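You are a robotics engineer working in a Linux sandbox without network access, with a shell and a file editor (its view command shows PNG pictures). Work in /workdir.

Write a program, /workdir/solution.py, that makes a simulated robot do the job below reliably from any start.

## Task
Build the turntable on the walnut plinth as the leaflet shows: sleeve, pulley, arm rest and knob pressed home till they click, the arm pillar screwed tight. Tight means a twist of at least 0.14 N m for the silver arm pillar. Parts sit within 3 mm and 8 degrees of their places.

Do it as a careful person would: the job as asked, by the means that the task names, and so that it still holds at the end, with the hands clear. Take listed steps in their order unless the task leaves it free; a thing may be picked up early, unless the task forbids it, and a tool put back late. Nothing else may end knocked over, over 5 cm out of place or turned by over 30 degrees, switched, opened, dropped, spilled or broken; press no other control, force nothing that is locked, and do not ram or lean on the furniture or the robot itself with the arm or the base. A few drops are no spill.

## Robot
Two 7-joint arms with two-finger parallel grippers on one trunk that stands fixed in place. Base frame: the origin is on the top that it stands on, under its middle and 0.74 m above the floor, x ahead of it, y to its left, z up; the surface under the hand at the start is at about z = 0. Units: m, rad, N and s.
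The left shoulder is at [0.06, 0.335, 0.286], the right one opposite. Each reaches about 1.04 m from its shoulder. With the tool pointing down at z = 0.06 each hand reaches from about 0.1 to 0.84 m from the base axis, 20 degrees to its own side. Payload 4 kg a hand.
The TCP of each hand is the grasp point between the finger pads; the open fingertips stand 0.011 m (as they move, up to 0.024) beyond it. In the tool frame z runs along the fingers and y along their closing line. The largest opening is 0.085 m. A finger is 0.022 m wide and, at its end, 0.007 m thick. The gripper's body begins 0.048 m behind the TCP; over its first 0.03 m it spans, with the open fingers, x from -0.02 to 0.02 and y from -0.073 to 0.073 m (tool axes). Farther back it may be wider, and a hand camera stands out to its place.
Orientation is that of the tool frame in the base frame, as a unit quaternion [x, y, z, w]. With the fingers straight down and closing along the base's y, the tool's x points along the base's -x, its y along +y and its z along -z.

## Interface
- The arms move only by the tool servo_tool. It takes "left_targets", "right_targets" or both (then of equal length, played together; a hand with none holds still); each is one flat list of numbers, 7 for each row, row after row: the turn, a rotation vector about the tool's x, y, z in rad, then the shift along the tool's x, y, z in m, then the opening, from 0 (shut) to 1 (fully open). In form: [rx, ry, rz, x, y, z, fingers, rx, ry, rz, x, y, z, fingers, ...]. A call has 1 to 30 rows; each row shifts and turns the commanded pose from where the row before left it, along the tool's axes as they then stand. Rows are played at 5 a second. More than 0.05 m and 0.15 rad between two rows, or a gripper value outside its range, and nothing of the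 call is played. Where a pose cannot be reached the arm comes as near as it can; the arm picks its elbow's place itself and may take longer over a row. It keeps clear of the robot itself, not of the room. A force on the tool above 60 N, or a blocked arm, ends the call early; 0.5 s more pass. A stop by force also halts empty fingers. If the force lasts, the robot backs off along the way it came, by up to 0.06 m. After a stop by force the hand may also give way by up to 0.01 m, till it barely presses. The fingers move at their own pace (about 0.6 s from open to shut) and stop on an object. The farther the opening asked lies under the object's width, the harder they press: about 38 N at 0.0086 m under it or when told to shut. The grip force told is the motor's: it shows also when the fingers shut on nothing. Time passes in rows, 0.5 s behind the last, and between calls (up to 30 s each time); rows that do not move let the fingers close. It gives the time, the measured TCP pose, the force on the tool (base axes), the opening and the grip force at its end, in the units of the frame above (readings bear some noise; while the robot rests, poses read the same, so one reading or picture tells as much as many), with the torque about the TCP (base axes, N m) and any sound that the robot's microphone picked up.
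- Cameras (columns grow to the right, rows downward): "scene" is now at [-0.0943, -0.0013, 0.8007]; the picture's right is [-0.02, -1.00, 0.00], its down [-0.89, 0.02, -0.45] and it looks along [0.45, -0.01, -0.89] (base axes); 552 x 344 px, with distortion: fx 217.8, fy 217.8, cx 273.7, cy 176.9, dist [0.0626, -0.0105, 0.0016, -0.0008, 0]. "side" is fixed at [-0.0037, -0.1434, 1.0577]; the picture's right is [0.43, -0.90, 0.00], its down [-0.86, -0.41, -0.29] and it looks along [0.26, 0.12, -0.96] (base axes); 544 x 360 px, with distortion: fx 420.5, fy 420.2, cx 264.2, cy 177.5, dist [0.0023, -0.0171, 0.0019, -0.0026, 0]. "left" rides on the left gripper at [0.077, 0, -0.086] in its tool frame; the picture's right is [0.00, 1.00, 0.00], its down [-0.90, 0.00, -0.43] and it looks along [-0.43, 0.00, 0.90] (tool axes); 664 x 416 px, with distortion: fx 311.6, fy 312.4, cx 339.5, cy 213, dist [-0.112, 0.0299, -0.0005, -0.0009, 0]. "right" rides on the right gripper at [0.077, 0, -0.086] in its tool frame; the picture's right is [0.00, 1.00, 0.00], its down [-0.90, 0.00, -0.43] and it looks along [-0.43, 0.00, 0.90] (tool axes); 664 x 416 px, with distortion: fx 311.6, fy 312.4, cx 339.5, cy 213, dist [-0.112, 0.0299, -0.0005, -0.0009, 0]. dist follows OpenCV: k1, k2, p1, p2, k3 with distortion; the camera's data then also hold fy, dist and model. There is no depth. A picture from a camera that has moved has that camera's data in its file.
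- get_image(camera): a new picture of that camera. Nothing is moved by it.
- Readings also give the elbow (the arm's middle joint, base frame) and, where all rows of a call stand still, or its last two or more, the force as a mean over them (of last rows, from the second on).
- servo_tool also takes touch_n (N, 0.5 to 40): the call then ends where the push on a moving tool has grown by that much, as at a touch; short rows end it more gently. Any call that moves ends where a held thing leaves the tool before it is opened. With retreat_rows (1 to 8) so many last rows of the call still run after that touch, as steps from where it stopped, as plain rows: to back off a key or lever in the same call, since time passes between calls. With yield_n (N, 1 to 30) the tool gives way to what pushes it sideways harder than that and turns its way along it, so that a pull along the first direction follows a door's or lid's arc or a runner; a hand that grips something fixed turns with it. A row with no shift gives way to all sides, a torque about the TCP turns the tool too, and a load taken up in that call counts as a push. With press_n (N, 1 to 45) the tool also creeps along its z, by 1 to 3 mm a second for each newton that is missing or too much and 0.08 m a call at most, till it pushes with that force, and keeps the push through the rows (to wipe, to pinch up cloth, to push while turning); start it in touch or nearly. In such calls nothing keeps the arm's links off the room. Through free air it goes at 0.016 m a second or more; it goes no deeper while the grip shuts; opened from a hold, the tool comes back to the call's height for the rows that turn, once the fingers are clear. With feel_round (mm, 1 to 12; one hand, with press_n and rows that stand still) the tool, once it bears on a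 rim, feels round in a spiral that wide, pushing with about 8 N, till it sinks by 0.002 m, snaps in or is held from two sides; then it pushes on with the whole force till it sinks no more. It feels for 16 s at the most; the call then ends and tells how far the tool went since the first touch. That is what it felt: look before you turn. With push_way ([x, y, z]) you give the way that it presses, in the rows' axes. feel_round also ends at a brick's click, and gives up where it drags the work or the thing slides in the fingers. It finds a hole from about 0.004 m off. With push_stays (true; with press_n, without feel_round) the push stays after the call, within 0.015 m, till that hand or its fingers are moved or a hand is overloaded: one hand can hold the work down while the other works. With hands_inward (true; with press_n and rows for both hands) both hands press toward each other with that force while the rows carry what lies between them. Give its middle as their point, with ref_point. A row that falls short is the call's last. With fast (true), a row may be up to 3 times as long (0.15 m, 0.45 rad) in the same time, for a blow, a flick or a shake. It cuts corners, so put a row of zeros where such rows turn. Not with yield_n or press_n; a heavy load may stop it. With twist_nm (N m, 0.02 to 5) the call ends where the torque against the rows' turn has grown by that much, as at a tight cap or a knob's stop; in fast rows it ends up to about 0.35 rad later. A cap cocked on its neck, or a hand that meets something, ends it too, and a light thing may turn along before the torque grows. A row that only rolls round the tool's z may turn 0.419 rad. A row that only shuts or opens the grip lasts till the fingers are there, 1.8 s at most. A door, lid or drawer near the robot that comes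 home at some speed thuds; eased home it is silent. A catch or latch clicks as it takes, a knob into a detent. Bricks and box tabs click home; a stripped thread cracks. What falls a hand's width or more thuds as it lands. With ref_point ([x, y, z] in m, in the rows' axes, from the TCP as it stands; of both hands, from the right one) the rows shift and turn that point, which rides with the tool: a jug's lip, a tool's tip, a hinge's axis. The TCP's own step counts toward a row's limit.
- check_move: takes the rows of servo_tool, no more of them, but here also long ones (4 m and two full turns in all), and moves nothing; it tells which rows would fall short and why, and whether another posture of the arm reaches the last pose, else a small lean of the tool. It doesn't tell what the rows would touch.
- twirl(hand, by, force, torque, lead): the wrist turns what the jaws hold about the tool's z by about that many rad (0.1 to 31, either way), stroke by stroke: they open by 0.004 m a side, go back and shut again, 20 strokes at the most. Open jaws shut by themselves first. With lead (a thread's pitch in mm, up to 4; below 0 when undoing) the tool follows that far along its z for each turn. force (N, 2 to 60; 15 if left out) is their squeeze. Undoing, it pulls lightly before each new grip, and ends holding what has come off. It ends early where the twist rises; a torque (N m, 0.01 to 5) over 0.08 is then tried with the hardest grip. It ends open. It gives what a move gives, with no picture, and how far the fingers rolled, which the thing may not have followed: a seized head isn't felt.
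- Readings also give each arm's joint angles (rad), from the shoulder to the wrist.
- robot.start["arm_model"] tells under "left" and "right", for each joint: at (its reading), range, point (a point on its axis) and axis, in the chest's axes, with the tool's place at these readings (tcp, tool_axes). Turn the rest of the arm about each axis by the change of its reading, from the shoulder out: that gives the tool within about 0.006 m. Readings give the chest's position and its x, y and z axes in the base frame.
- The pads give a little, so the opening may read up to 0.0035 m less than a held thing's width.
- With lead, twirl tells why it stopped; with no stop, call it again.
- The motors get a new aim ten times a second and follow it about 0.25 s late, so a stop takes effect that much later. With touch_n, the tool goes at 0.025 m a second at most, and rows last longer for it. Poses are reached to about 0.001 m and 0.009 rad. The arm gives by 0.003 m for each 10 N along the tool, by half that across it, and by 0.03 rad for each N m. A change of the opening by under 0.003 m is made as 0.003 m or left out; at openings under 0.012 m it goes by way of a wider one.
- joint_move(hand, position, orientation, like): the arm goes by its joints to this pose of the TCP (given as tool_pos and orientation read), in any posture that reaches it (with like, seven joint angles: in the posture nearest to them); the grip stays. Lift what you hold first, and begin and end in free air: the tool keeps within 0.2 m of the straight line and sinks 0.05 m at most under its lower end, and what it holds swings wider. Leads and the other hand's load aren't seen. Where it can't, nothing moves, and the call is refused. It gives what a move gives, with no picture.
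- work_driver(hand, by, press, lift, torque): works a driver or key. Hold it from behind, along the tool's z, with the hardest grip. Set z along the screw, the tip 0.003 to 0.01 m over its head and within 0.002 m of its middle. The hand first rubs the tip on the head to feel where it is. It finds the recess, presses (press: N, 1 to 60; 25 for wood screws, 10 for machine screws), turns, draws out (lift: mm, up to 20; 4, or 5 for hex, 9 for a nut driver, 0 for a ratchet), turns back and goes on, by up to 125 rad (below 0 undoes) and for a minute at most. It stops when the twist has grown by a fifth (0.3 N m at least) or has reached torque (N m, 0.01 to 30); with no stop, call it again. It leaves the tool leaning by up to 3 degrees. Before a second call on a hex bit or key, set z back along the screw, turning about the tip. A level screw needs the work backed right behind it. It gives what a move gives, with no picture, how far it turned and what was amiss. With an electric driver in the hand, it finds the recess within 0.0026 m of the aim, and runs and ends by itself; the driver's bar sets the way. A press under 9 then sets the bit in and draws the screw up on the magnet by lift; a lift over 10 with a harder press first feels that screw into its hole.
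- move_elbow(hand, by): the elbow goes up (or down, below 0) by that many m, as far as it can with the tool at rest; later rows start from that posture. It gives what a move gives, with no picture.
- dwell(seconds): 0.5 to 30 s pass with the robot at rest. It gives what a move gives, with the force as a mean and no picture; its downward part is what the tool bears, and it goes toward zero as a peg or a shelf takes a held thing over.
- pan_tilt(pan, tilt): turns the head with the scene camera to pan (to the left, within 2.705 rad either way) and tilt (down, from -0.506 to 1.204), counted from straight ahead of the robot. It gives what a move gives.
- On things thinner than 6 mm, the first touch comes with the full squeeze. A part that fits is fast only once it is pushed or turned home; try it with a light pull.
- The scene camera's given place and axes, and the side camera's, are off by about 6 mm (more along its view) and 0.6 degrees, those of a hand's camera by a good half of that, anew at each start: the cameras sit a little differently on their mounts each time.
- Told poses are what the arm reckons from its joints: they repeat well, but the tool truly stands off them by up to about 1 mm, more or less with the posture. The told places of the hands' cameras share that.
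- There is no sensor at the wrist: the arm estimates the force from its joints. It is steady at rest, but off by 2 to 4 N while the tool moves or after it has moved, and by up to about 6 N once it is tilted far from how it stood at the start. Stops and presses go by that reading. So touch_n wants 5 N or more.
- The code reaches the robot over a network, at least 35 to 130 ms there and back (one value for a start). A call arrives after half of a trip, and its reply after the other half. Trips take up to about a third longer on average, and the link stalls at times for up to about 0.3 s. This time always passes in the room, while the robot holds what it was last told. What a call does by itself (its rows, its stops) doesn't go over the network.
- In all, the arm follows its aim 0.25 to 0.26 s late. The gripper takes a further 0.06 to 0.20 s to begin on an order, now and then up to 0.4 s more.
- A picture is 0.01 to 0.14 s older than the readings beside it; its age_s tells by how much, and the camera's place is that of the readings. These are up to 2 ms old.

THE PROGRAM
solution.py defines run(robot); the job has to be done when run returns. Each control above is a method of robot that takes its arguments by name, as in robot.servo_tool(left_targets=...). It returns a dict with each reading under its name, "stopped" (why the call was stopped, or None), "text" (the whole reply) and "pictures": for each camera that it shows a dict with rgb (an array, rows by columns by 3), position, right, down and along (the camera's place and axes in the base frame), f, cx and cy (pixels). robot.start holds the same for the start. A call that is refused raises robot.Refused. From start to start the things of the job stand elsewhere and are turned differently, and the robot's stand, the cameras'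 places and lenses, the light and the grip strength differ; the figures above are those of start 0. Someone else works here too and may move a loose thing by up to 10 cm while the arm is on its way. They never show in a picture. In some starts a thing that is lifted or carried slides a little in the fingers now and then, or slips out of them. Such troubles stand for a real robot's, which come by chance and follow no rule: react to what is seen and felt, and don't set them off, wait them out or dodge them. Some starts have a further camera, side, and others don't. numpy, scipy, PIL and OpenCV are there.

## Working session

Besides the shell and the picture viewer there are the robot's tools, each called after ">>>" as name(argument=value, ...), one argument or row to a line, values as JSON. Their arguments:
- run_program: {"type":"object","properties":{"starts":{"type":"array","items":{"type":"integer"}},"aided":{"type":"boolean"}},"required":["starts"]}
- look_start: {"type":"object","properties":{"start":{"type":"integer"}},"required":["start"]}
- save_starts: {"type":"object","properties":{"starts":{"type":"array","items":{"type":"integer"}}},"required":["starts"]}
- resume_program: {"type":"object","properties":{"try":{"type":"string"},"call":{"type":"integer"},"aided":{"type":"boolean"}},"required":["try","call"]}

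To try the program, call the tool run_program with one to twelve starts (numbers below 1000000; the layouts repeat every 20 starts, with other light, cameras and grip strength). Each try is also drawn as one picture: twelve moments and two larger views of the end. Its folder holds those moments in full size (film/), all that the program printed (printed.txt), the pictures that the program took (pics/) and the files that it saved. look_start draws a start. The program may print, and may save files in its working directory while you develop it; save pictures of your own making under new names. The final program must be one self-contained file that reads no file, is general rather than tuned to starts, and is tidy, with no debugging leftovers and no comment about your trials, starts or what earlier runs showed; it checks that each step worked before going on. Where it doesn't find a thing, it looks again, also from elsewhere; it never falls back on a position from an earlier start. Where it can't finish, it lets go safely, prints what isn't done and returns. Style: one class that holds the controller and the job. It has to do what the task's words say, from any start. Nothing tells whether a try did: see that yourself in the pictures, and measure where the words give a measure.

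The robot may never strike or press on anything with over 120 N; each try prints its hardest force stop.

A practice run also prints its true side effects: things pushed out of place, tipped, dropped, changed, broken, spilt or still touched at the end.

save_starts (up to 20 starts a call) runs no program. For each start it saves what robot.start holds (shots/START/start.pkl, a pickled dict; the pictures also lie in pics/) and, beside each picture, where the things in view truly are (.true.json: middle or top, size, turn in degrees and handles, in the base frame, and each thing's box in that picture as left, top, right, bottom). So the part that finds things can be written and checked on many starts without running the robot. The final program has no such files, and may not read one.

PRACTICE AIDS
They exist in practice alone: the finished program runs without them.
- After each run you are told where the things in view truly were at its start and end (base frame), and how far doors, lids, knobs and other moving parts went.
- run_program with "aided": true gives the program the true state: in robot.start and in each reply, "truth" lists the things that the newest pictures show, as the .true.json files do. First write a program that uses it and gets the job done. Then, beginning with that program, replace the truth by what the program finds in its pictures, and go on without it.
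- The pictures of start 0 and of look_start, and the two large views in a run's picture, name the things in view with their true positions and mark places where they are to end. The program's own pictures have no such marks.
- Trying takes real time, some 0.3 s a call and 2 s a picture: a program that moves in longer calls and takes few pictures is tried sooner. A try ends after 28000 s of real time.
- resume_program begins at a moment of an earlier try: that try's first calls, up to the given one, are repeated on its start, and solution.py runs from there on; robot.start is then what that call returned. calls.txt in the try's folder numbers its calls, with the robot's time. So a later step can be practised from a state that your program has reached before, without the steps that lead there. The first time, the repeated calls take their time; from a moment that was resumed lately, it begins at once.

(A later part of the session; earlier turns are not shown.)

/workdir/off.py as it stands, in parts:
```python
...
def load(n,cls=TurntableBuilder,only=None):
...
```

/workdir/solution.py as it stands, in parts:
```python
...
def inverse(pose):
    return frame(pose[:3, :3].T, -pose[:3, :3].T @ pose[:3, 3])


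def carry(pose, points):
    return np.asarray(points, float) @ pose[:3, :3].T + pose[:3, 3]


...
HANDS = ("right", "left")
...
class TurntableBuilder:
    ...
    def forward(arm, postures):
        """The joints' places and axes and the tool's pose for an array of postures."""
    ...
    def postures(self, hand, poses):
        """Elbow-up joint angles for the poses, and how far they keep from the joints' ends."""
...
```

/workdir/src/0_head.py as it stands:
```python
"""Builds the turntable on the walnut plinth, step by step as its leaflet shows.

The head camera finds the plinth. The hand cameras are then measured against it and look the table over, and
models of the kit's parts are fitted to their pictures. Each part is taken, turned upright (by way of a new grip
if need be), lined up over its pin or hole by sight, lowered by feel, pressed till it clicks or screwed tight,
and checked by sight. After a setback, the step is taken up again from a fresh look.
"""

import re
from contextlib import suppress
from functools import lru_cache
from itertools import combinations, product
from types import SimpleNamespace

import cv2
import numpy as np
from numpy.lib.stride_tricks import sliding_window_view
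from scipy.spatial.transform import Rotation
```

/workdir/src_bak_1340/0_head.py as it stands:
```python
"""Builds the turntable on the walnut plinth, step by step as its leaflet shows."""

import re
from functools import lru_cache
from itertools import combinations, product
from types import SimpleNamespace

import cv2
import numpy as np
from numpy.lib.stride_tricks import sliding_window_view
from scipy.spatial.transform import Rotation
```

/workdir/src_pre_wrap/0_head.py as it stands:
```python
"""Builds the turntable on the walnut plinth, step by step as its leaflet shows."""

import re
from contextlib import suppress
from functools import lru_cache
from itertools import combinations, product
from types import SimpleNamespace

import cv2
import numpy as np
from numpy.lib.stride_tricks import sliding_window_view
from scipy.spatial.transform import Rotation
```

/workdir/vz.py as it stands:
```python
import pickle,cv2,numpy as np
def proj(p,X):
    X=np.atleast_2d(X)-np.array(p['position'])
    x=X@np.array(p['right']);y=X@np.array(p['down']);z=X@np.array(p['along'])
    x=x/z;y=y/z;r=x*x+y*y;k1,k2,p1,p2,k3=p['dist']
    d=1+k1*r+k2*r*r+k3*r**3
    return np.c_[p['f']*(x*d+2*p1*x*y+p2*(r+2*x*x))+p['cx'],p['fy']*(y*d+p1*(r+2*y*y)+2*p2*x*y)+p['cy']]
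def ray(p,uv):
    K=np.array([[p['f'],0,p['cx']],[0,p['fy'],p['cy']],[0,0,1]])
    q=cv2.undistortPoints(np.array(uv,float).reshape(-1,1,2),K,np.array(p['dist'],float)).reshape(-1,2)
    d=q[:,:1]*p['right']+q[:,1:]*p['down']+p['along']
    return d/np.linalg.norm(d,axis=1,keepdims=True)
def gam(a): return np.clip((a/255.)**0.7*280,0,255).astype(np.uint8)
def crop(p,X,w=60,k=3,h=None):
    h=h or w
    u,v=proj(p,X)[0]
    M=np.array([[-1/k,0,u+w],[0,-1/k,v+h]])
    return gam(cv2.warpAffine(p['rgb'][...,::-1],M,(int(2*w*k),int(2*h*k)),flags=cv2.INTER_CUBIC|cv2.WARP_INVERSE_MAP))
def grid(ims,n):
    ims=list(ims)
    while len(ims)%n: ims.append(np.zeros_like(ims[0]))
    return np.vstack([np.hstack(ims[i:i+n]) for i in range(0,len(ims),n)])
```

View /workdir/v/a.png

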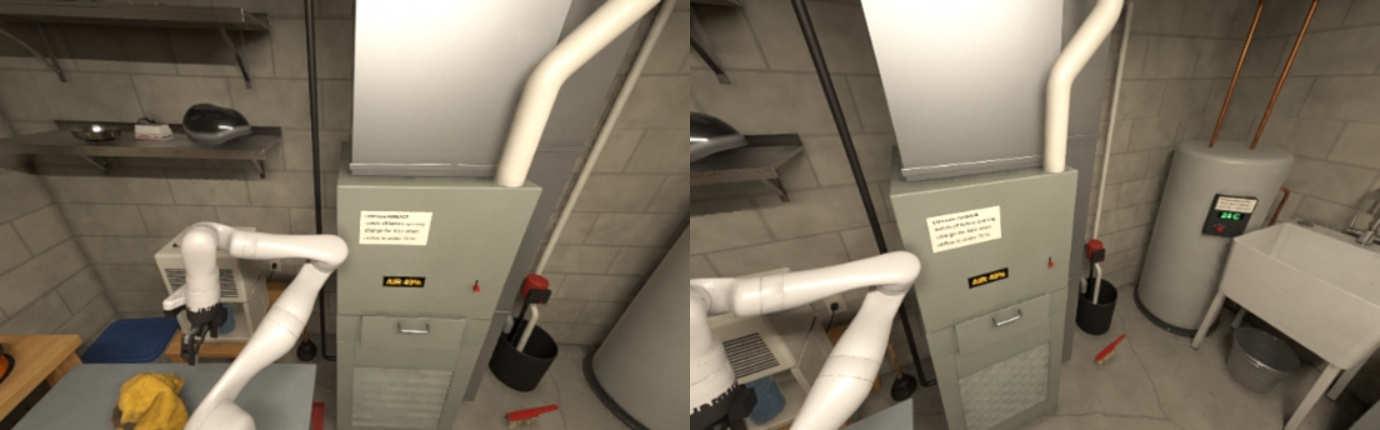

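```bash
cd /workdir; cat > t42.py <<'E'
from off import *
rows=[]
b,_=load((32,80),only=lambda i,s:False)
for f in sorted(glob.glob('/workdir/runs/03[12]_*/dump.pkl')+glob.glob('/workdir/runs/02[59]_*/dump.pkl')):
    d=pickle.load(open(f,'rb')); out={}
    for h in HANDS:
        S=[(i,s) for i,s in enumerate(d['shots']) if s['hand']==h]
        q=np.array([s['q'] for i,s in S]); T=np.array([s['tool'] for i,s in S])
        e=b.forward(b.arms[h],q)[0][:,3]; e0=b.forward(b.arms[h],b.postures(h,T)[0])[0][:,3]
        dev=np.linalg.norm(e-e0,axis=1); r=carry(inverse(d['plinth']),e)
        for k,(i,s) in enumerate(S): rows.append((f.split('/')[-2],i,h,s['tag'][:7],dev[k],r[k],q[k],np.linalg.norm((T[k,:3,3]-b.arms[h].shoulder)[:2]),e[k]))
pickle.dump(rows,open('elbows.pkl','wb'))
dev=np.array([r[4] for r in rows]); print(len(rows),np.percentile(dev,[50,75,90,95,99,100]))
for r in sorted(rows,key=lambda r:-r[4])[:22]: print(r[0][2:],r[1],r[2][0],r[3],round(r[4],2),r[5],r[6],round(r[7],2))
E
python3 t42.py
```

```text
2669 [0.04 0.07 0.12 0.16 0.23 0.37]
2_start80 33 l lineup  0.37 [-0.02  0.57  0.22] [-0.84  1.73 -1.51  1.58  0.5   1.34  1.55] 0.38
2_start80 34 l seated  0.36 [-0.02  0.57  0.21] [-0.84  1.77 -1.46  1.57  0.54  1.33  1.59] 0.38
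2_start82 24 l inspect 0.31 [0.11 0.01 0.4 ] [ 0.24  1.31 -1.4   1.6   0.95  1.1   0.94] 0.5
1_start95 11 r survey 0.3 [-0.54 -0.35  0.61] [ 0.32 -0.72  1.    2.25  0.59  1.37 -0.85] 0.21
2_start82 23 l survey 0.3 [-0.03  0.27  0.57] [-0.53  0.82  1.72  2.01 -0.53  1.29 -1.29] 0.3
9_start76 12 r survey 0.3 [-0.53 -0.16  0.62] [ 0.36 -0.65 -0.78  2.31 -0.45  1.35  1.73] 0.16
9_start76 119 r survey 0.3 [-0.02  0.04  0.6 ] [ 0.41  0.71  1.94  2.06 -0.66  1.42 -1.47] 0.3
9_start84 63 r grip re 0.29 [ 0.09 -0.28  0.46] [ 0.24  1.17 -1.21  1.98  0.85  0.51  0.58] 0.46
5_start74 67 l top kno 0.29 [0.04 0.39 0.55] [ 0.06  0.9  -1.48  2.05  0.98  1.21  0.91] 0.35
2_start82 29 l seated  0.28 [-0.08  0.46  0.33] [-1.02  1.49 -1.24  1.5   0.42  1.47  1.89] 0.35
2_start82 27 l lineup  0.28 [-0.08  0.46  0.35] [-1.03  1.43 -1.26  1.51  0.36  1.5   1.87] 0.35
2_start88 99 l grip co 0.28 [0.1  0.08 0.31] [ 0.43  1.52 -1.37  1.32  0.54  1.34  1.61] 0.48
2_start88 36 r grip sl 0.28 [ 0.03 -0.27  0.52] [ 0.44  0.99 -1.32  1.93  1.07  1.18  0.69] 0.4
2_start86 28 l lineup  0.28 [-0.03  0.53  0.33] [-0.88  1.47 -1.15  1.55  0.16  1.34  1.95] 0.36
1_start81 8 r survey 0.27 [-0.17 -0.08  0.63] [ 1.35  0.6   2.24  2.42 -0.48  0.88 -0.09] 0.24
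2_start86 29 l seated  0.27 [-0.02  0.53  0.31] [-0.87  1.52 -1.11  1.53  0.19  1.33  1.98] 0.36
2_start80 35 l top pul 0.27 [0.01 0.38 0.56] [-0.37  0.88 -1.41  1.96  0.96  1.21  0.94] 0.38
5_start74 23 l survey 0.26 [-0.5   0.51  0.63] [ 0.46 -0.59 -0.77  2.3  -0.41  1.32  0.74] 0.16
5_start79 71 l survey 0.26 [-0.32 -0.04  0.63] [-1.48 -0.61 -1.25  2.24 -0.68  0.9   0.15] 0.31
2_start80 42 l top sle 0.26 [0.02 0.31 0.57] [-0.17  0.85 -1.35  1.99  0.94  1.14  1.03] 0.37
1_start81 36 l top sle 0.26 [0.09 0.31 0.55] [ 0.15  0.9  -1.32  1.88  0.95  1.19  1.06] 0.41
9_start94 82 r grip re 0.25 [ 0.07 -0.09  0.43] [ 0.46  1.25 -1.17  1.55  0.5   1.05  1.6 ] 0.47
```

```bash
cd /workdir && cmp solution.py final_v1.py && echo same && wc solution.py && ls
```

```text
same
  2361  15546 129115 solution.py
__pycache__
all.pkl
an.sh
bench.py
build.sh
cams003.pkl
colours.pkl
core.py
core_pre_wrap.py
d0.txt
d0_2.txt
d0_4.txt
d1.txt
d1_2.txt
d1_4.txt
dev
drop.py
drop2.py
e0.txt
e1.py
e1.txt
ed.py
elbows.pkl
emu.py
fin.py
final_v1.py
fits008.pkl
fork_set.pkl
leaf_set.pkl
lf.py
lg.sh
lib0.py
m1.py
m2.py
m3.py
match.py
meas.py
mem.py
off.py
old
pics
qd.py
rb.py
rest_set.pkl
resume.sh
rq.py
rt.py
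runs
rv.py
ry.py
shots
show.py
solution.py
src
src_bak_1340
src_pre_wrap
start0
t1.py
t10.py
t11.py
t12.py
t13.py
t14.py
t15.py
t16.py
t17.py
t18.py
t2.py
t20.py
t21.py
t3.py
t30.py
t31.py
t32.py
t33.py
t34.py
t4.py
t40.py
t41.py
t42.py
t5.py
t6.py
t7.py
t8.py
t9.py
v
vz.py
wrap1.py
```

```bash
cd /workdir && cat src/c_move.py
```

```text
class TurntableBuilder:
    """Drives both arms and does the job."""

    def __init__(self, robot):
        self.robot = robot
        self.state = dict(robot.start)
        self.arms = {hand: self.arm_facts(robot.start["arm_model"][hand]) for hand in HANDS}
        self.aim = {hand: self.pose(hand) for hand in HANDS}
        self.jaws = {hand: OPEN for hand in HANDS}
        self.load = {hand: None for hand in HANDS}
        self.lens = {hand: self.lens_of(robot.start["pictures"][hand]) for hand in HANDS}
        self.mount = {hand: CAMERA_MOUNT for hand in HANDS}
        self.calibrated, self.parked, self.given_up, self.doubted = set(), set(), set(), set()
        self.plinth = self.board = self.leaflet = None
        self.shirt = self.clutter = []
        self.where, self.last_seen = {}, {}
        self.fitted = []
        self.sounds, self.tight, self.surveys = "", False, 0

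    # ------------------------------------------------------------ readings and plain moves

    def call(self, control, **arguments):
        """Use one of the robot's controls, and keep its readings and the sounds that it heard."""
        try:
            reply = getattr(self.robot, control)(**arguments)
        except self.robot.Refused as refusal:
            raise Setback(f"{control} was refused ({refusal})") from None
        self.state.update(reply)
        self.sounds += " ".join(line for line in reply["text"].splitlines() if line.startswith("heard"))
        return reply

    def pose(self, hand):
        return frame(Rotation.from_quat(self.state[hand + "_orientation"]).as_matrix(),
                     self.state[hand + "_tool_pos"])

    def joints(self, hand):
        return np.array(self.state[hand + "_joint angles"])

    def opening(self, hand):
        return float(self.state[hand + "_grip_width"])

    def rows(self, hand, poses, step=np.inf, spin=np.inf):
        """The servo's rows that lead from the present aim through the poses."""
        rows, last = [], self.aim[hand]
        for pose in poses:
            length, angle = apart(last, pose)
            count = int(max(1, np.ceil(length / step), np.ceil(angle / spin)))
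            stops = [between(last, pose, k / count) for k in range(count + 1)]
            for one, two in zip(stops, stops[1:]):
                move = inverse(one) @ two
                rows.append([*turn_vector(move[:3, :3]), *move[:3, 3], self.jaws[hand] / OPEN])
            last = pose
        return np.array(rows)

    def glide(self, hand, poses, step=0.045, spin=0.14, **options):
        """Move through the poses; tells why the move was cut short, if it was."""
        rows = self.rows(hand, poses, step, spin)
        for chunk in np.array_split(rows, int(np.ceil(len(rows) / 30))):
            reply = self.call("servo_tool", **{hand + "_targets": chunk.ravel().tolist()}, **options)
            if reply["stopped"]:
                self.aim[hand] = self.pose(hand)
                if "left the tool" in reply["stopped"] and self.load[hand]:
                    raise Setback(f"the {self.load[hand].name} slipped out of the fingers")
                return reply["stopped"]
        self.aim[hand] = poses[-1] if self.arrived(hand, poses[-1]) and "press_n" not in options else self.pose(hand)
        return None

    def go(self, hand, poses, **options):
        """Move through free air, and make sure of having arrived."""
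        stopped = self.glide(hand, poses, **options)
        if stopped or not self.arrived(hand, poses[-1]):
            raise Setback(f"the {hand} hand did not get there ({stopped or 'out of reach'})")

    def arrived(self, hand, pose):
        length, angle = apart(self.pose(hand), pose)
        return length < 0.006 and angle < 0.05

    def steady(self, hand, pose):
        """Go to a pose near by, and take out what the servo leaves of the way."""
        self.go(hand, [pose])
        for _ in range(2):
            here = self.pose(hand)
            miss = np.r_[pose[:3, 3] - here[:3, 3], turn_vector(pose[:3, :3] @ here[:3, :3].T)]
            if np.linalg.norm(miss * (1, 1, 0.5, 0.04, 0.04, 0.04)) > 0.0005:
                self.go(hand, [nudged(self.aim[hand], 0.8 * miss)])

    def shift(self, hand, by, **options):
        """Move the aim by so much, whether or not the tool follows; tells why the move was cut short."""
        return self.glide(hand, [shifted(self.aim[hand], by)], **options)

    def lower(self, hand, by, force):
        """Move straight down that far, or till the push has grown by the force; tells whether it touched."""
        if self.shift(hand, -by * EZ, step=0.003, touch_n=force):
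            return True
        borne = self.pose(hand)[2, 3] - self.aim[hand][2, 3]
        if borne > 0.0015:
            self.shift(hand, borne * EZ)
        return borne > 0.0015

    def set_jaws(self, hand, opening):
        self.jaws[hand] = float(np.clip(opening, 0, OPEN))
        self.glide(hand, [self.aim[hand]] * 2)

    # ------------------------------------------------------------ kinematics

    def arm_facts(self, told):
        """An arm's joints and the lengths of its links, from the model that the robot gives."""
        arm = SimpleNamespace(at=np.array(told["at"]), limit=np.array(told["range"]),
                              point=np.array(told["point"]) + self.state["chest position"], axis=unit(told["axis"]),
                              tool=frame(Rotation.from_matrix(np.array(told["tool_axes"]).T).as_matrix(),
                                         np.array(told["tcp"]) + self.state["chest position"]))
        points, axes, tool = (a[0] for a in self.forward(arm, np.zeros((1, 7))))
        arm.sign = np.sign(axes[:, 1] + axes[:, 2])
        arm.shoulder = np.r_[points[0, :2], points[1, 2]]
        arm.upper, arm.fore = points[3, 2] - points[1, 2], points[5, 2] - points[3, 2]
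        arm.offset, arm.hand = points[6, 1] - points[0, 1], tool[2, 3] - points[5, 2]
        arm.upright = tool[:3, :3]
        return arm

    @staticmethod
    def forward(arm, postures):
        """The joints' places and axes and the tool's pose for an array of postures."""
        moved = np.tile(np.eye(4), (len(postures), 1, 1))
        points, axes = [], []
        for j in range(7):
            points.append(moved[:, :3, :3] @ arm.point[j] + moved[:, :3, 3])
            axes.append(moved[:, :3, :3] @ arm.axis[j])
            step = np.tile(np.eye(4), (len(postures), 1, 1))
            step[:, :3, :3] = Rotation.from_rotvec((postures[:, j, None] - arm.at[j]) * arm.axis[j]).as_matrix()
            step[:, :3, 3] = arm.point[j] - step[:, :3, :3] @ arm.point[j]
            moved = moved @ step
        return np.stack(points, 1), np.stack(axes, 1), moved @ arm.tool

    def postures(self, hand, poses):
        """Elbow-up joint angles for the poses, and how far they keep from the joints' ends."""
        arm = self.arms[hand]
        wrist = poses[:, :3, 3] - arm.hand * poses[:, :3, 2] - arm.shoulder
        radius = np.sqrt(np.maximum(wrist[:, 0] ** 2 + wrist[:, 1] ** 2 - arm.offset ** 2, 1e-6))
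        azimuth = np.arctan2(wrist[:, 1], wrist[:, 0]) - np.arctan2(arm.offset, radius)
        span = radius ** 2 + wrist[:, 2] ** 2
        elbow = np.arccos(np.clip((span - arm.upper ** 2 - arm.fore ** 2) / (2 * arm.upper * arm.fore), -1, 1))
        shoulder = (np.arctan2(radius, wrist[:, 2])
                    - np.arctan2(arm.fore * np.sin(elbow), arm.upper + arm.fore * np.cos(elbow)))
        forearm = Rotation.from_euler("ZY", np.c_[azimuth, shoulder + elbow]).as_matrix()
        rest = forearm.transpose(0, 2, 1) @ poses[:, :3, :3] @ arm.upright.T
        angles = arm.sign * np.c_[azimuth, shoulder, 0 * azimuth, elbow, np.arctan2(rest[:, 1, 2], rest[:, 0, 2]),
                                  np.arccos(np.clip(rest[:, 2, 2], -1, 1)), np.arctan2(rest[:, 2, 1], -rest[:, 2, 0])]
        room = np.minimum(angles - arm.limit[:, 0], arm.limit[:, 1] - angles)
        # Keep off the stretched elbow, the straight wrist and the wrist's turn, which wanders with the elbow.
        room = np.c_[room[:, :4], room[:, 4] - 0.8, room[:, 5], 0.4 * room[:, 6], elbow - 0.3, abs(angles[:, 5]) - 0.1]
        return angles, room.min(1)

    def arm_spheres(self, hand, postures):
        """Spheres along the upper arm and the forearm, with their radii."""
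        points = self.forward(self.arms[hand], postures)[0]
        links = [(1, 3, k) for k in (0.25, 0.5, 0.75, 1)] + [(3, 5, k) for k in (0.2, 0.4, 0.6, 0.8)]
        return (np.stack([points[:, a] + k * (points[:, b] - points[:, a]) for a, b, k in links], 1),
                np.array([0.055, 0.05, 0.055, 0.07, 0.055, 0.05, 0.05, 0.055]))

    def column(self, hand):
        """The arm's fixed foot and shoulder."""
        x, y = self.arms[hand].shoulder[:2] / MM
        return [cylinder(98, 0, 220, x, y), cylinder(130, 220, 340, x, y)]

    def arm_solids(self, hand):
        """The arm as it now stands, for the other arm to keep clear of."""
        points = self.forward(self.arms[hand], self.joints(hand)[None])[0][0] / MM
        tool = self.pose(hand)
        return ([rod(120, points[1], points[3]), rod(115, points[3], points[5]),
                 rod(130, points[3] - 60 * EZ, points[3] + 60 * EZ)]
                + placed([cylinder(100, -360, -130), block((-55, 100), (-76, 76), (-175, 25))], tool))

    @staticmethod
    def other(hand):
        return HANDS[hand == HANDS[0]]

    # ------------------------------------------------------------ keeping clear

    def obstacles(self, without=()):
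        """The solids on and round the table, less the named parts."""
        solids = [block((-2000, 2000), (-2000, 2000), (-100, 0))] + self.clutter
        solids += placed(PLINTH.solids + [block((-100, 100), (-140, 140), (0, 25))], self.plinth)
        solids += placed(BOARD.solids + SURROUNDINGS, self.board)
        solids += placed(LEAFLET.solids + LEAFLET_STAND, self.leaflet)
        for name, pose in self.where.items():
            if name not in without:
                solids += placed(PARTS[name].solids, pose)
        return solids

    def room_for(self, hand, poses, spheres, solids, other_arm=True):
        """For each pose: the gap of the hand's spheres to the robot or of the arm to anything, and the joints' room."""
        angles, room = self.postures(hand, poses)
        links, radii = self.arm_spheres(hand, angles)
        robot = MAST + self.column(self.other(hand)) + (self.arm_solids(self.other(hand)) if other_arm else [])
        hand_gaps = clearance(robot + self.column(hand), carry_all(poses, spheres[:, :3]), spheres[:, 3], 0.04)
        return np.minimum(hand_gaps.min(1), clearance(robot + solids, links, radii, 0.04).min(1)), room

    def moving_spheres(self, hand):
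        """Spheres in the tool's frame that stand for the hand and what it holds."""
        spheres = hand_spheres(self.opening(hand) if self.load[hand] else self.jaws[hand])
        if self.load[hand]:
            held = body_spheres(PARTS[self.load[hand].name])
            spheres = np.vstack([spheres, np.c_[carry(self.load[hand].pose, held[:, :3]), held[:, 3]]])
        return spheres

    def sweep(self, hand, start, end, lead=0):
        """Poses along the even turn of all joints from one pose to the other; the shoulder's turn may lead or lag."""
        arm = self.arms[hand]
        ends = self.postures(hand, np.array([start, end]))[0]
        if apart(start, self.aim[hand])[1] < 0.1:
            ends[0, 6] += 2 * np.pi * np.round((self.joints(hand)[6] - ends[0, 6]) / (2 * np.pi))

        def along(shares):
            ahead = np.outer(lead * shares * (1 - shares), (1, -1, -1, -1, -1, -1, 0))
            return self.forward(arm, ends[0] + (shares[:, None] + ahead) * (ends[1] - ends[0]))[2]

        fine = along(np.linspace(0, 1, 60))
        effort = np.cumsum([0] + [max(length / 0.04, angle / 0.13) for length, angle in map(apart, fine, fine[1:])])
        count = int(np.ceil(effort[-1] + 1e-6))
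        shares = np.r_[0, np.interp(np.linspace(0, effort[-1], count + 1)[1:-1], effort, np.linspace(0, 1, 60)), 1]
        poses = along(shares)
        first, last = inverse(poses[0]) @ start, inverse(poses[-1]) @ end
        return [pose @ between(first, last, share) for pose, share in zip(poses, shares)]

    def drawn_in(self, hand, pose, farthest, share=1.0):
        """The pose brought toward the arm's base, till its wrist is no farther from the shoulder than that."""
        wrist = pose[:3, 3] - self.arms[hand].hand * pose[:3, 2] - self.arms[hand].shoulder
        allowed = np.sqrt(max(farthest ** 2 - wrist[2] ** 2, 0.27 ** 2))
        return shifted(pose, -share * unit(wrist * (1, 1, 0)) * max(0, np.hypot(*wrist[:2]) - allowed))

    def ways(self, hand, start, goal):
        """Ways from one pose to another: up, across and down, the plainest first; the last keep near the arm's base."""
        short = apart(start, goal)[0] < 0.1
        level = [(h, h, 0, 0) for h in (0, 0.09, 0.125, 0.16, 0.2, 0.26, 0.33) if h > 0.1 or short]
        sloping = [(*ends, 0, 0) for h in (0.2, 0.3) for ends in ((0.1, h), (h, 0.1), (0, h), (h, 0))]
        curved = [(h, h, *curve) for h in (0.16, 0.22, 0.33) for curve in ((1, 0), (-1, 0), (0, 1))]
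        for *heights, lead, draw_in in level + sloping + curved:
            ends = [self.drawn_in(hand, shifted(pose, EZ * (height - pose[2, 3])), 0.72)
                    if height > pose[2, 3] else pose for pose, height in zip((start, goal), heights)]
            path = self.sweep(hand, *ends, lead)
            yield [self.drawn_in(hand, pose, 0, draw_in * min(1, 3 * min(k, len(path) - 1 - k) / len(path)))
                   for k, pose in enumerate(path)]

    def route(self, hand, start, goal):
        """The first way to the goal that is well clear of everything, else the clearest one that will do, or None."""
        spheres, solids = self.moving_spheres(hand), self.obstacles()
        best, least = None, -0.011
        for path in self.ways(hand, start, goal):
            poses = np.array([start, goal] + path + [between(start, path[0], 0.5), between(goal, path[-1], 0.5)])
            gap = self.room_for(hand, poses, spheres, solids)[0]
            gaps = clearance(solids, carry_all(poses, spheres[:, :3]), spheres[:, 3]).min(1)
            spare = min(2 * (gaps[2:-2].min() - min(0.02, gaps[:2].max() - 0.002)),
                        4 * (gaps[-2:].min() - min(0.005, gaps[:2].min()) + 0.002),
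                        gap[2:].min() - min(0.02, gap[:2].min() - 0.002))
            if spare > least:
                best, least = path, spare
            if spare > 0:
                break
        return best and [pose for pose in best if min(sum(apart(pose, start)), sum(apart(pose, goal))) > 1e-4] + [goal]

    def folded(self, hand, outward):
        """A pose near the arm's own base, turned that far to its own side."""
        azimuth = outward * (1 if hand == "left" else -1)
        base = self.arms[hand].shoulder * (1, 1, 0)
        return frame(tool_turn(azimuth + np.pi), base + 0.27 * heading(azimuth) + 0.22 * EZ)

    def way_to(self, hand, goal):
        """A clear way from here to the goal, if need be by way of a folded pose, or None."""
        path = self.route(hand, self.aim[hand], goal)
        for stop in (self.folded(hand, outward) for outward in (0, -0.6, 0.6)):
            first = not path and self.route(hand, self.aim[hand], stop)
            second = first and self.route(hand, stop, goal)
            if second:
                path = first + second
        return path

    def shortfall(self, hand, poses):
        """What the robot has against this way, or None; a slight miss at its very start does not count."""
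        kept = sorted(set(np.linspace(0, len(poses) - 1, min(len(poses), 24)).astype(int)) | {max(0, len(poses) - 2)})
        rows = self.rows(hand, [poses[k] for k in kept])
        try:
            text = self.robot.check_move(**{hand + "_targets": rows.ravel().tolist()})["text"]
        except self.robot.Refused:
            return None
        slight = re.search(r"fall short: row [12](, [23])? \(row \d: joint \d at its end .*short by 0\.00", text)
        return text if "would fall short" in text and not (slight and len(kept) > 5) else None

    def wound(self, hand):
        """Whether the servo has rolled the upper arm over, which leaves the shoulder little way to turn."""
        return abs(self.joints(hand)[0]) > 2.3 or abs(self.joints(hand)[2]) > 1.55

    def unwind(self, hand):
        """Turn the shoulder back if the servo has let it wander; tells whether it did."""
        here = self.aim[hand]
        high = shifted(here, EZ * max(0, 0.24 - here[2, 3]))
        poses = np.array([here, high, self.drawn_in(hand, high, 0.62)])
        angles, room = self.postures(hand, poses)
        last = 1 if room[1] > min(0.1, room[2]) else 2
        if np.abs(self.joints(hand) - angles[0])[:3].max() < 0.5 or room[last] < 0:
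            return False
        goal = poses[last]
        self.glide(hand, list(poses[1:last + 1]))
        try:
            self.call("joint_move", hand=hand, position=goal[:3, 3].tolist(), like=angles[last].tolist(),
                      orientation=Rotation.from_matrix(goal[:3, :3]).as_quat().tolist())
        except Setback:
            return False
        self.aim[hand] = goal if self.arrived(hand, goal) else self.pose(hand)
        return True

    def travel(self, hand, goal, onward=()):
        """Go to the goal if it, and the poses after it, can be reached; tells whether the hand went."""
        self.aim[hand] = self.pose(hand)
        if self.wound(hand):
            self.unwind(hand)
        for turns_left in (2, 1, 0):
            path = self.way_to(hand, goal)
            if path is None:
                break
            if self.shortfall(hand, path + list(onward)):
                if self.unwind(hand):
                    continue
                break
            self.parked.discard(hand)
            stopped = self.glide(hand, path)
            if stopped:
                raise Setback(f"the {hand} hand was held up ({stopped})")
            # The arm unwinds only with an empty hand, so that has to be done before it takes anything.
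            unwind_first = turns_left and len(onward) and self.wound(hand) and not self.load[hand]
            if self.arrived(hand, goal) and not unwind_first:
                return True
            self.unwind(hand)
        return False

    def park(self, hand):
        """Fold the arm away to its own side, as far as there is room."""
        if hand in self.parked:
            return
        poses = np.array([self.folded(hand, outward) for outward in np.linspace(0.2, 1.7, 11)])
        spheres = self.moving_spheres(hand)
        gaps = clearance(self.obstacles(), carry_all(poses, spheres[:, :3]), spheres[:, 3]).min(1)
        for goal in poses[:max(1, np.argmax(np.r_[gaps, 0] < 0.02))][::-3]:
            if self.travel(hand, goal):
                self.parked.add(hand)
                return
```

```bash
cd /workdir && grep -n "SURROUNDINGS" -A8 src/0_head.py src/a_*.py src/b_*.py 2>/dev/null | head -60; ls src dev; cat t42.py; cat build.sh
```

```text
src/b_models.py:30:SURROUNDINGS = [block((430, 900), (-900, 900), (0, 450)), block((-200, 450), (-1100, -770), (0, 600)),
src/b_models.py-31-                block((-200, 450), (800, 1100), (0, 600)), block((-90, 160), (430, 685), (0, 110))]
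src/b_models.py-32-
src/b_models.py-33-
src/b_models.py-34-def turned_part(material, sections, marks=(), extra=(), grip=0, tilts=(0, 90), reversible=False):
src/b_models.py-35-    """A part made of coaxial cylinders (diameter, low, high), with z up as it is to be fitted.
src/b_models.py-36-
src/b_models.py-37-    grip: the section that the jaws take; tilts: how it comes to rest on a flat top, in degrees."""
src/b_models.py-38-    part = model([cylinder(*s) for s in sections] + list(extra), marks, material=material, sections=sections,
dev:
a1.py
base.py
x1.py
x2.py
x3.py
xlib.py

src:
0_head.py
a_geo.py
b_models.py
c_move.py
d_see.py
e_find.py
f_plan.py
g_hands.py
h_track.py
i_job.py
z_run.py
from off import *
rows=[]
b,_=load((32,80),only=lambda i,s:False)
for f in sorted(glob.glob('/workdir/runs/03[12]_*/dump.pkl')+glob.glob('/workdir/runs/02[59]_*/dump.pkl')):
    d=pickle.load(open(f,'rb')); out={}
    for h in HANDS:
        S=[(i,s) for i,s in enumerate(d['shots']) if s['hand']==h]
        q=np.array([s['q'] for i,s in S]); T=np.array([s['tool'] for i,s in S])
        e=b.forward(b.arms[h],q)[0][:,3]; e0=b.forward(b.arms[h],b.postures(h,T)[0])[0][:,3]
        dev=np.linalg.norm(e-e0,axis=1); r=carry(inverse(d['plinth']),e)
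        for k,(i,s) in enumerate(S): rows.append((f.split('/')[-2],i,h,s['tag'][:7],dev[k],r[k],q[k],np.linalg.norm((T[k,:3,3]-b.arms[h].shoulder)[:2]),e[k]))
pickle.dump(rows,open('elbows.pkl','wb'))
dev=np.array([r[4] for r in rows]); print(len(rows),np.percentile(dev,[50,75,90,95,99,100]))
for r in sorted(rows,key=lambda r:-r[4])[:22]: print(r[0][2:],r[1],r[2][0],r[3],round(r[4],2),r[5],r[6],round(r[7],2))
#!/bin/bash
# usage: build.sh [devfile]   (no arg = final)
cd /workdir
cat src/0_head.py src/[a-y]_*.py > /tmp/core.py
if [ -z "$1" ]; then cat /tmp/core.py src/z_run.py > solution.py; else cat /tmp/core.py dev/base.py dev/xlib.py dev/$1.py > solution.py; fi
cp /tmp/core.py core.py
python3 -m py_compile solution.py
```

```bash
cd /workdir && grep -n "def " src/d_see.py && sed -n '/def reachable/,$p' src/d_see.py
```

```text
5:    def lens_of(picture):
9:    def look(self, hand):
17:    def camera(self, view):
20:    def seen_edges(self, view, camera, thing, pose, screens=()):
30:    def fit_edges(self, arrange, count, reaches, screens=()):
61:    def refine(self, thing, pose, views, spread, reaches, screens=()):
69:    def vantages(self, hand, target, distances, leans=(-0.3, 0, 0.25), pitches=(-0.25, 0)):
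84:    def tall_things(self, hand):
88:    def reachable(self, hand, poses):
97:    def effort(self, hand, poses):
105:    def look_from(self, hand, poses, costs):
114:    def glimpse_plinth(self, picture):
138:    def overview(self):
145:    def find_plinth(self):
158:    def adjust(self, hand, views, thing, reaches):
166:        def arrange(x):
177:    def calibrate(self, hand):
196:    def best_outline(self, views, shade, poses, inside, outside):
207:    def place_plinth(self, views):
218:    def place_leaflet(self, views):
228:    def place_shirt(self, views):
237:    def dent_shirt(self, by):
244:    def patch(self, xs, ys, spacing=0.03):
249:    def in_sight(self, hand, tool, points):
260:    def survey(self, hand, points, views=(), most=9):
    def reachable(self, hand, poses):
        """Those of the poses that the arm can take with room to spare, and the effort to get there."""
        spheres, solids = self.moving_spheres(hand), self.obstacles()
        gap, room = self.room_for(hand, poses, spheres, solids)
        poses = poses[(gap > 0.025) & (room > 0.1)]
        if len(poses):
            poses = poses[clearance(solids, carry_all(poses, spheres[:, :3]), spheres[:, 3]).min(1) > 0.02]
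        return poses, self.effort(hand, poses)

    def effort(self, hand, poses):
        """The largest turn of a joint on the way to each pose."""
        if not len(poses):
            return np.zeros(0)
        angles = self.postures(hand, np.concatenate([self.aim[hand][None], poses]))[0]
        angles[0, 6] = self.joints(hand)[6]
        return np.abs((angles[1:] - angles[0]) * (1.5, 1.5, 1, 1.5, 1, 1, 1)).max(1)

    def look_from(self, hand, poses, costs):
        """A picture from the cheapest of the poses that the arm gets to, or None."""
        for k in np.argsort(costs)[:6]:
            if self.travel(hand, poses[k]):
                return self.look(hand)
        return None

    # ------------------------------------------------------------ the plinth and the cameras

    def glimpse_plinth(self, picture):
        """The plinth's rough pose and how well it stands out: the red-brown oblong in a picture from afar."""
        cell = 0.004
        grid = np.stack(np.meshgrid(np.arange(-0.1, 0.9, cell), np.arange(-0.9, 0.9, cell), PLINTH_TOP * MM,
                                    indexing="ij"), -1)[:, :, 0]
        camera = frame(np.c_[picture["right"], picture["down"], picture["along"]], picture["position"])
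        lens = self.lens_of(picture)
        pixels = project(lens, carry(inverse(camera), grid))
        rgb = sample(picture["rgb"].astype(np.float32), pixels) + 8
        red = np.log(rgb[..., 0] / rgb[..., 1])
        red = np.clip(red - np.median(red), 0.1, 0.5) * in_picture(lens, pixels, 0)
        along, across = np.abs(np.mgrid[-50:51, -50:51] * cell)
        best = (-np.inf, None)
        for yaw in np.radians(np.arange(-40, 41, 2)):
            spin = cv2.getRotationMatrix2D((50, 50), np.degrees(yaw), 1)
            inside, border = (cv2.warpAffine(((along < 0.105 + m) & (across < 0.145 + m)).astype(np.float32), spin,
                                             (101, 101)) for m in (0, 0.02))
            border -= inside
            score = cv2.filter2D(red.astype(np.float32), -1, inside / inside.sum() - border / border.sum())
            at = np.unravel_index(score.argmax(), score.shape)
            if score[at] > best[0]:
                best = (score[at], frame(turn(yaw * EZ), grid[at] * (1, 1, 0)))
        return best

    def overview(self):
        """A picture from the head; once the plinth is known, the arms are taken out of its way first."""
        if self.plinth is not None:
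            for hand in HANDS:
                self.park(hand)
        return self.call("get_image", camera="scene")["pictures"]["scene"]

    def find_plinth(self):
        """Place the plinth roughly by the head's camera, looking to both sides if need be."""
        score, pose = self.glimpse_plinth(self.overview())
        for pan in (0, -0.6, 0.6):
            if score > 0.12:
                break
            self.call("pan_tilt", pan=pan, tilt=1.0)
            score, pose = self.glimpse_plinth(self.overview())
        if score <= 0.12:
            raise Setback("the plinth is not to be seen")
        self.plinth = self.board = pose
        self.leaflet = pose @ frame(None, (0.14, 0, 0))

    def adjust(self, hand, views, thing, reaches):
        """Fit the camera's mount, and for the first camera the plinth's pose; tells the share of edges found."""
        views = [v for v in views if len(self.seen_edges(v, self.camera(v), thing, self.plinth)) > 60]
        first = not self.calibrated - {hand}
        mount, plinth = self.mount[hand], self.plinth
        spread = np.r_[[0.003] * 3, [0.007] * 3, np.array([0.01, 0.01, 0, 0, 0, 0.03]) * (1 if first else 0.05),
                       [0.0003] * 3 * len(views)]

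        def arrange(x):
            step = x * spread
            return [(view, shifted(view.tool, slack) @ mount @ nudged(np.eye(4), step[:6]), thing,
                     nudged(plinth, step[6:12])) for view, slack in zip(views, step[12:].reshape(-1, 3))]

        x, found = self.fit_edges(arrange, len(spread), reaches)
        self.mount[hand] = mount @ nudged(np.eye(4), (x * spread)[:6])
        if first:
            self.plinth = self.board = nudged(plinth, (x * spread)[6:12])
        return found

    def calibrate(self, hand):
        """Find how the hand's camera sits on its mount, from views of the plinth from several sides."""
        toward = unit((self.arms[hand].shoulder - self.plinth[:3, 3]) * (1, 1, 0))
        views = []
        for far, lean, aside in ((0.3, -0.2, 0), (0.22, 0, 0.06), (0.3, 0, 0), (0.22, -0.3, -0.06)):
            target = carry(self.plinth, (-0.01, aside, PLINTH_TOP * MM)) + 0.04 * toward
            poses, effort = self.vantages(hand, target, (far, far + 0.05), (lean, lean - 0.15, lean + 0.15), (-0.15,))
            likeness = sum(np.exp(3 * (poses[:, :3, 0] @ v.tool[:3, 0] - 1)) for v in views)
            view = self.look_from(hand, poses, 0.15 * effort + likeness)
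            views += [view] if view else []
        if not self.calibrated:
            self.place_plinth(views)
        self.adjust(hand, views, DECK, (12, 12, 12, 8, 8, 8, 5, 4))
        if len(views) < 2 or self.adjust(hand, views, PLINTH, (3, 2, 2, 2)) < 0.45:
            self.mount[hand] = CAMERA_MOUNT
            raise Setback(f"the {hand} camera does not make out the plinth")
        self.calibrated.add(hand)
        return views

    def best_outline(self, views, shade, poses, inside, outside):
        """The pose at which the pictures' shade falls off most from the inside points to the outside ones."""
        score = np.zeros(len(poses))
        for view in views:
            within, without = (project(view.lens, carry_all(inverse(self.camera(view)) @ poses, points))
                               for points in (inside, outside))
            image = shade(view.image + 10)
            contrast = np.clip(sample(image, within) - sample(image, without), -0.3, 0.3)
            score += (contrast * in_picture(view.lens, within)).sum(1)
        return poses[score.argmax()]

    def place_plinth(self, views):
        """Place the plinth by its red-brown top."""
        corners = np.array([(1, 1), (1, -1), (-1, -1), (-1, 1), (1, 1)])
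        inside, outside = (np.vstack([stroke((*a, PLINTH_TOP), (*b, PLINTH_TOP), 2 * size.max() / 12)[:, :3]
                                      for a, b in zip(corners * size, corners[1:] * size)])
                           for size in (np.array([99, 139]), np.array([111, 151])))
        shifts = np.arange(-0.033, 0.034, 0.003)
        poses = np.array([self.plinth @ frame(turn(yaw * EZ), (x, y, 0))
                          for x, y, yaw in product(shifts, shifts, np.radians(np.arange(-6, 6.1, 1)))])
        self.plinth = self.best_outline(views, lambda rgb: np.log(rgb[..., 0] / rgb[..., 1]), poses, inside, outside)

    def place_leaflet(self, views):
        """Place the leaflet by its white border."""
        rim = np.vstack([stroke((-2, -210, 4), (-2, 210, 4), 14)]
                        + [stroke((-2, y, 5), (-2, y, 200), 14) for y in (-210, 210)])
        inward = 0.003 * np.where(rim[:, 2:3] > 0.005, -np.sign(rim[:, 1:2]) * EY, EZ)
        inside, outside = ((rim[:, :3] + side * inward) @ turn(LEAFLET_LEAN * EY).T for side in (1, -1))
        poses = np.array([self.board @ frame(turn(yaw * EZ), (x, y, 0)) for x, y, yaw in product(
            np.arange(0.125, 0.215, 0.003), np.arange(-0.06, 0.061, 0.003), np.radians(np.arange(-8, 8.1, 0.8)))])
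        self.leaflet = self.best_outline(views, lambda rgb: np.log(rgb.min(-1)), poses, inside, outside)

    def place_shirt(self, views):
        """Place the shirt by its yellow outline."""
        hem = np.vstack([stroke((*a, 8), (*b, 8), 15)[:, :3] for a, b in zip(SHIRT_HEM, SHIRT_HEM[1:] + SHIRT_HEM)])
        poses = np.array([self.board @ frame(None, (x, y, 0))
                          for x, y in product(np.arange(-0.1, 0.18, 0.005), np.arange(-0.65, -0.45, 0.005))])
        self.shirt = placed(SHIRT, self.best_outline(views, lambda rgb: 0.5 * np.log(rgb[..., 1] / rgb[..., 2]), poses,
                                                     hem * (0.9, 0.9, 2), hem * (1.1, 1.1, 0)))
        self.clutter = self.shirt

    def dent_shirt(self, by):
        """Reckon with the shirt giving way by so much more to fingers that reach for a part beside it."""
        self.clutter = [SimpleNamespace(round=s.round, pose=shifted(s.pose, -by * EZ),
                                        half=np.maximum(s.half - (by, by, 0), MM)) for s in self.clutter]

    # ------------------------------------------------------------ looking over the table

    def patch(self, xs, ys, spacing=0.03):
        """Points on the table, by their extents about the board."""
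        return carry(self.board, [(x, y, 0.01) for x in np.arange(xs[0], xs[1] + 1e-6, spacing)
                                  for y in np.arange(ys[0], ys[1] + 1e-6, spacing)])

    def in_sight(self, hand, tool, points):
        """Which of the points a picture from this pose shows well."""
        camera, lens = tool @ self.mount[hand], self.lens[hand]
        local = carry(inverse(camera), points)
        ray = camera[:3, 3] - points
        good = (in_picture(lens, project(lens, local), 25) & (local[:, 2] > 0)
                & (np.linalg.norm(ray, axis=1) < 0.45) & (unit(ray)[:, 2] > 0.68))
        screens = self.tall_things(hand) + placed(DECK.solids, self.plinth) + placed(finger_solids(OPEN), tool)
        good[good] = ~hidden(screens, points[good], camera[:3, 3], 0.004)
        return good

    def survey(self, hand, points, views=(), most=9):
        """Pictures that, with those at hand, show each of the points twice."""
        self.set_jaws(hand, OPEN)
        self.surveys += 1
        spots = {tuple(np.round(p[:2] / 0.09) * 0.09) for p in points}
        poses = np.array([frame(tool_turn(azimuth, lean), (x, y, height)) for (x, y), azimuth, (lean, height) in
                          product(spots, np.arange(8) * np.pi / 4 + 0.3 * self.surveys, ((-0.3, 0.21), (0, 0.24)))])
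        poses, _ = self.reachable(hand, poses)
        if not len(poses):
            return []
        shows = np.array([self.in_sight(hand, pose, points) for pose in poses])
        wanted = np.full(len(points), 2.0) - sum(self.in_sight(v.hand, v.tool, points) for v in views)
        chosen = []
        while len(chosen) < most:
            gain = shows @ np.maximum(wanted, 0) ** 2
            for pose in chosen:
                gain[np.linalg.norm((poses @ self.mount[hand] - pose @ self.mount[hand])[:, :3, 3], axis=1) < 0.08] = 0
            if gain.max() < 6:
                break
            chosen.append(poses[gain.argmax()])
            wanted = wanted - shows[gain.argmax()]
        taken = []
        while chosen:
            pose = chosen.pop(int(self.effort(hand, np.array(chosen)).argmin()))
            if self.travel(hand, pose):
                taken.append(self.look(hand))
        return taken
```

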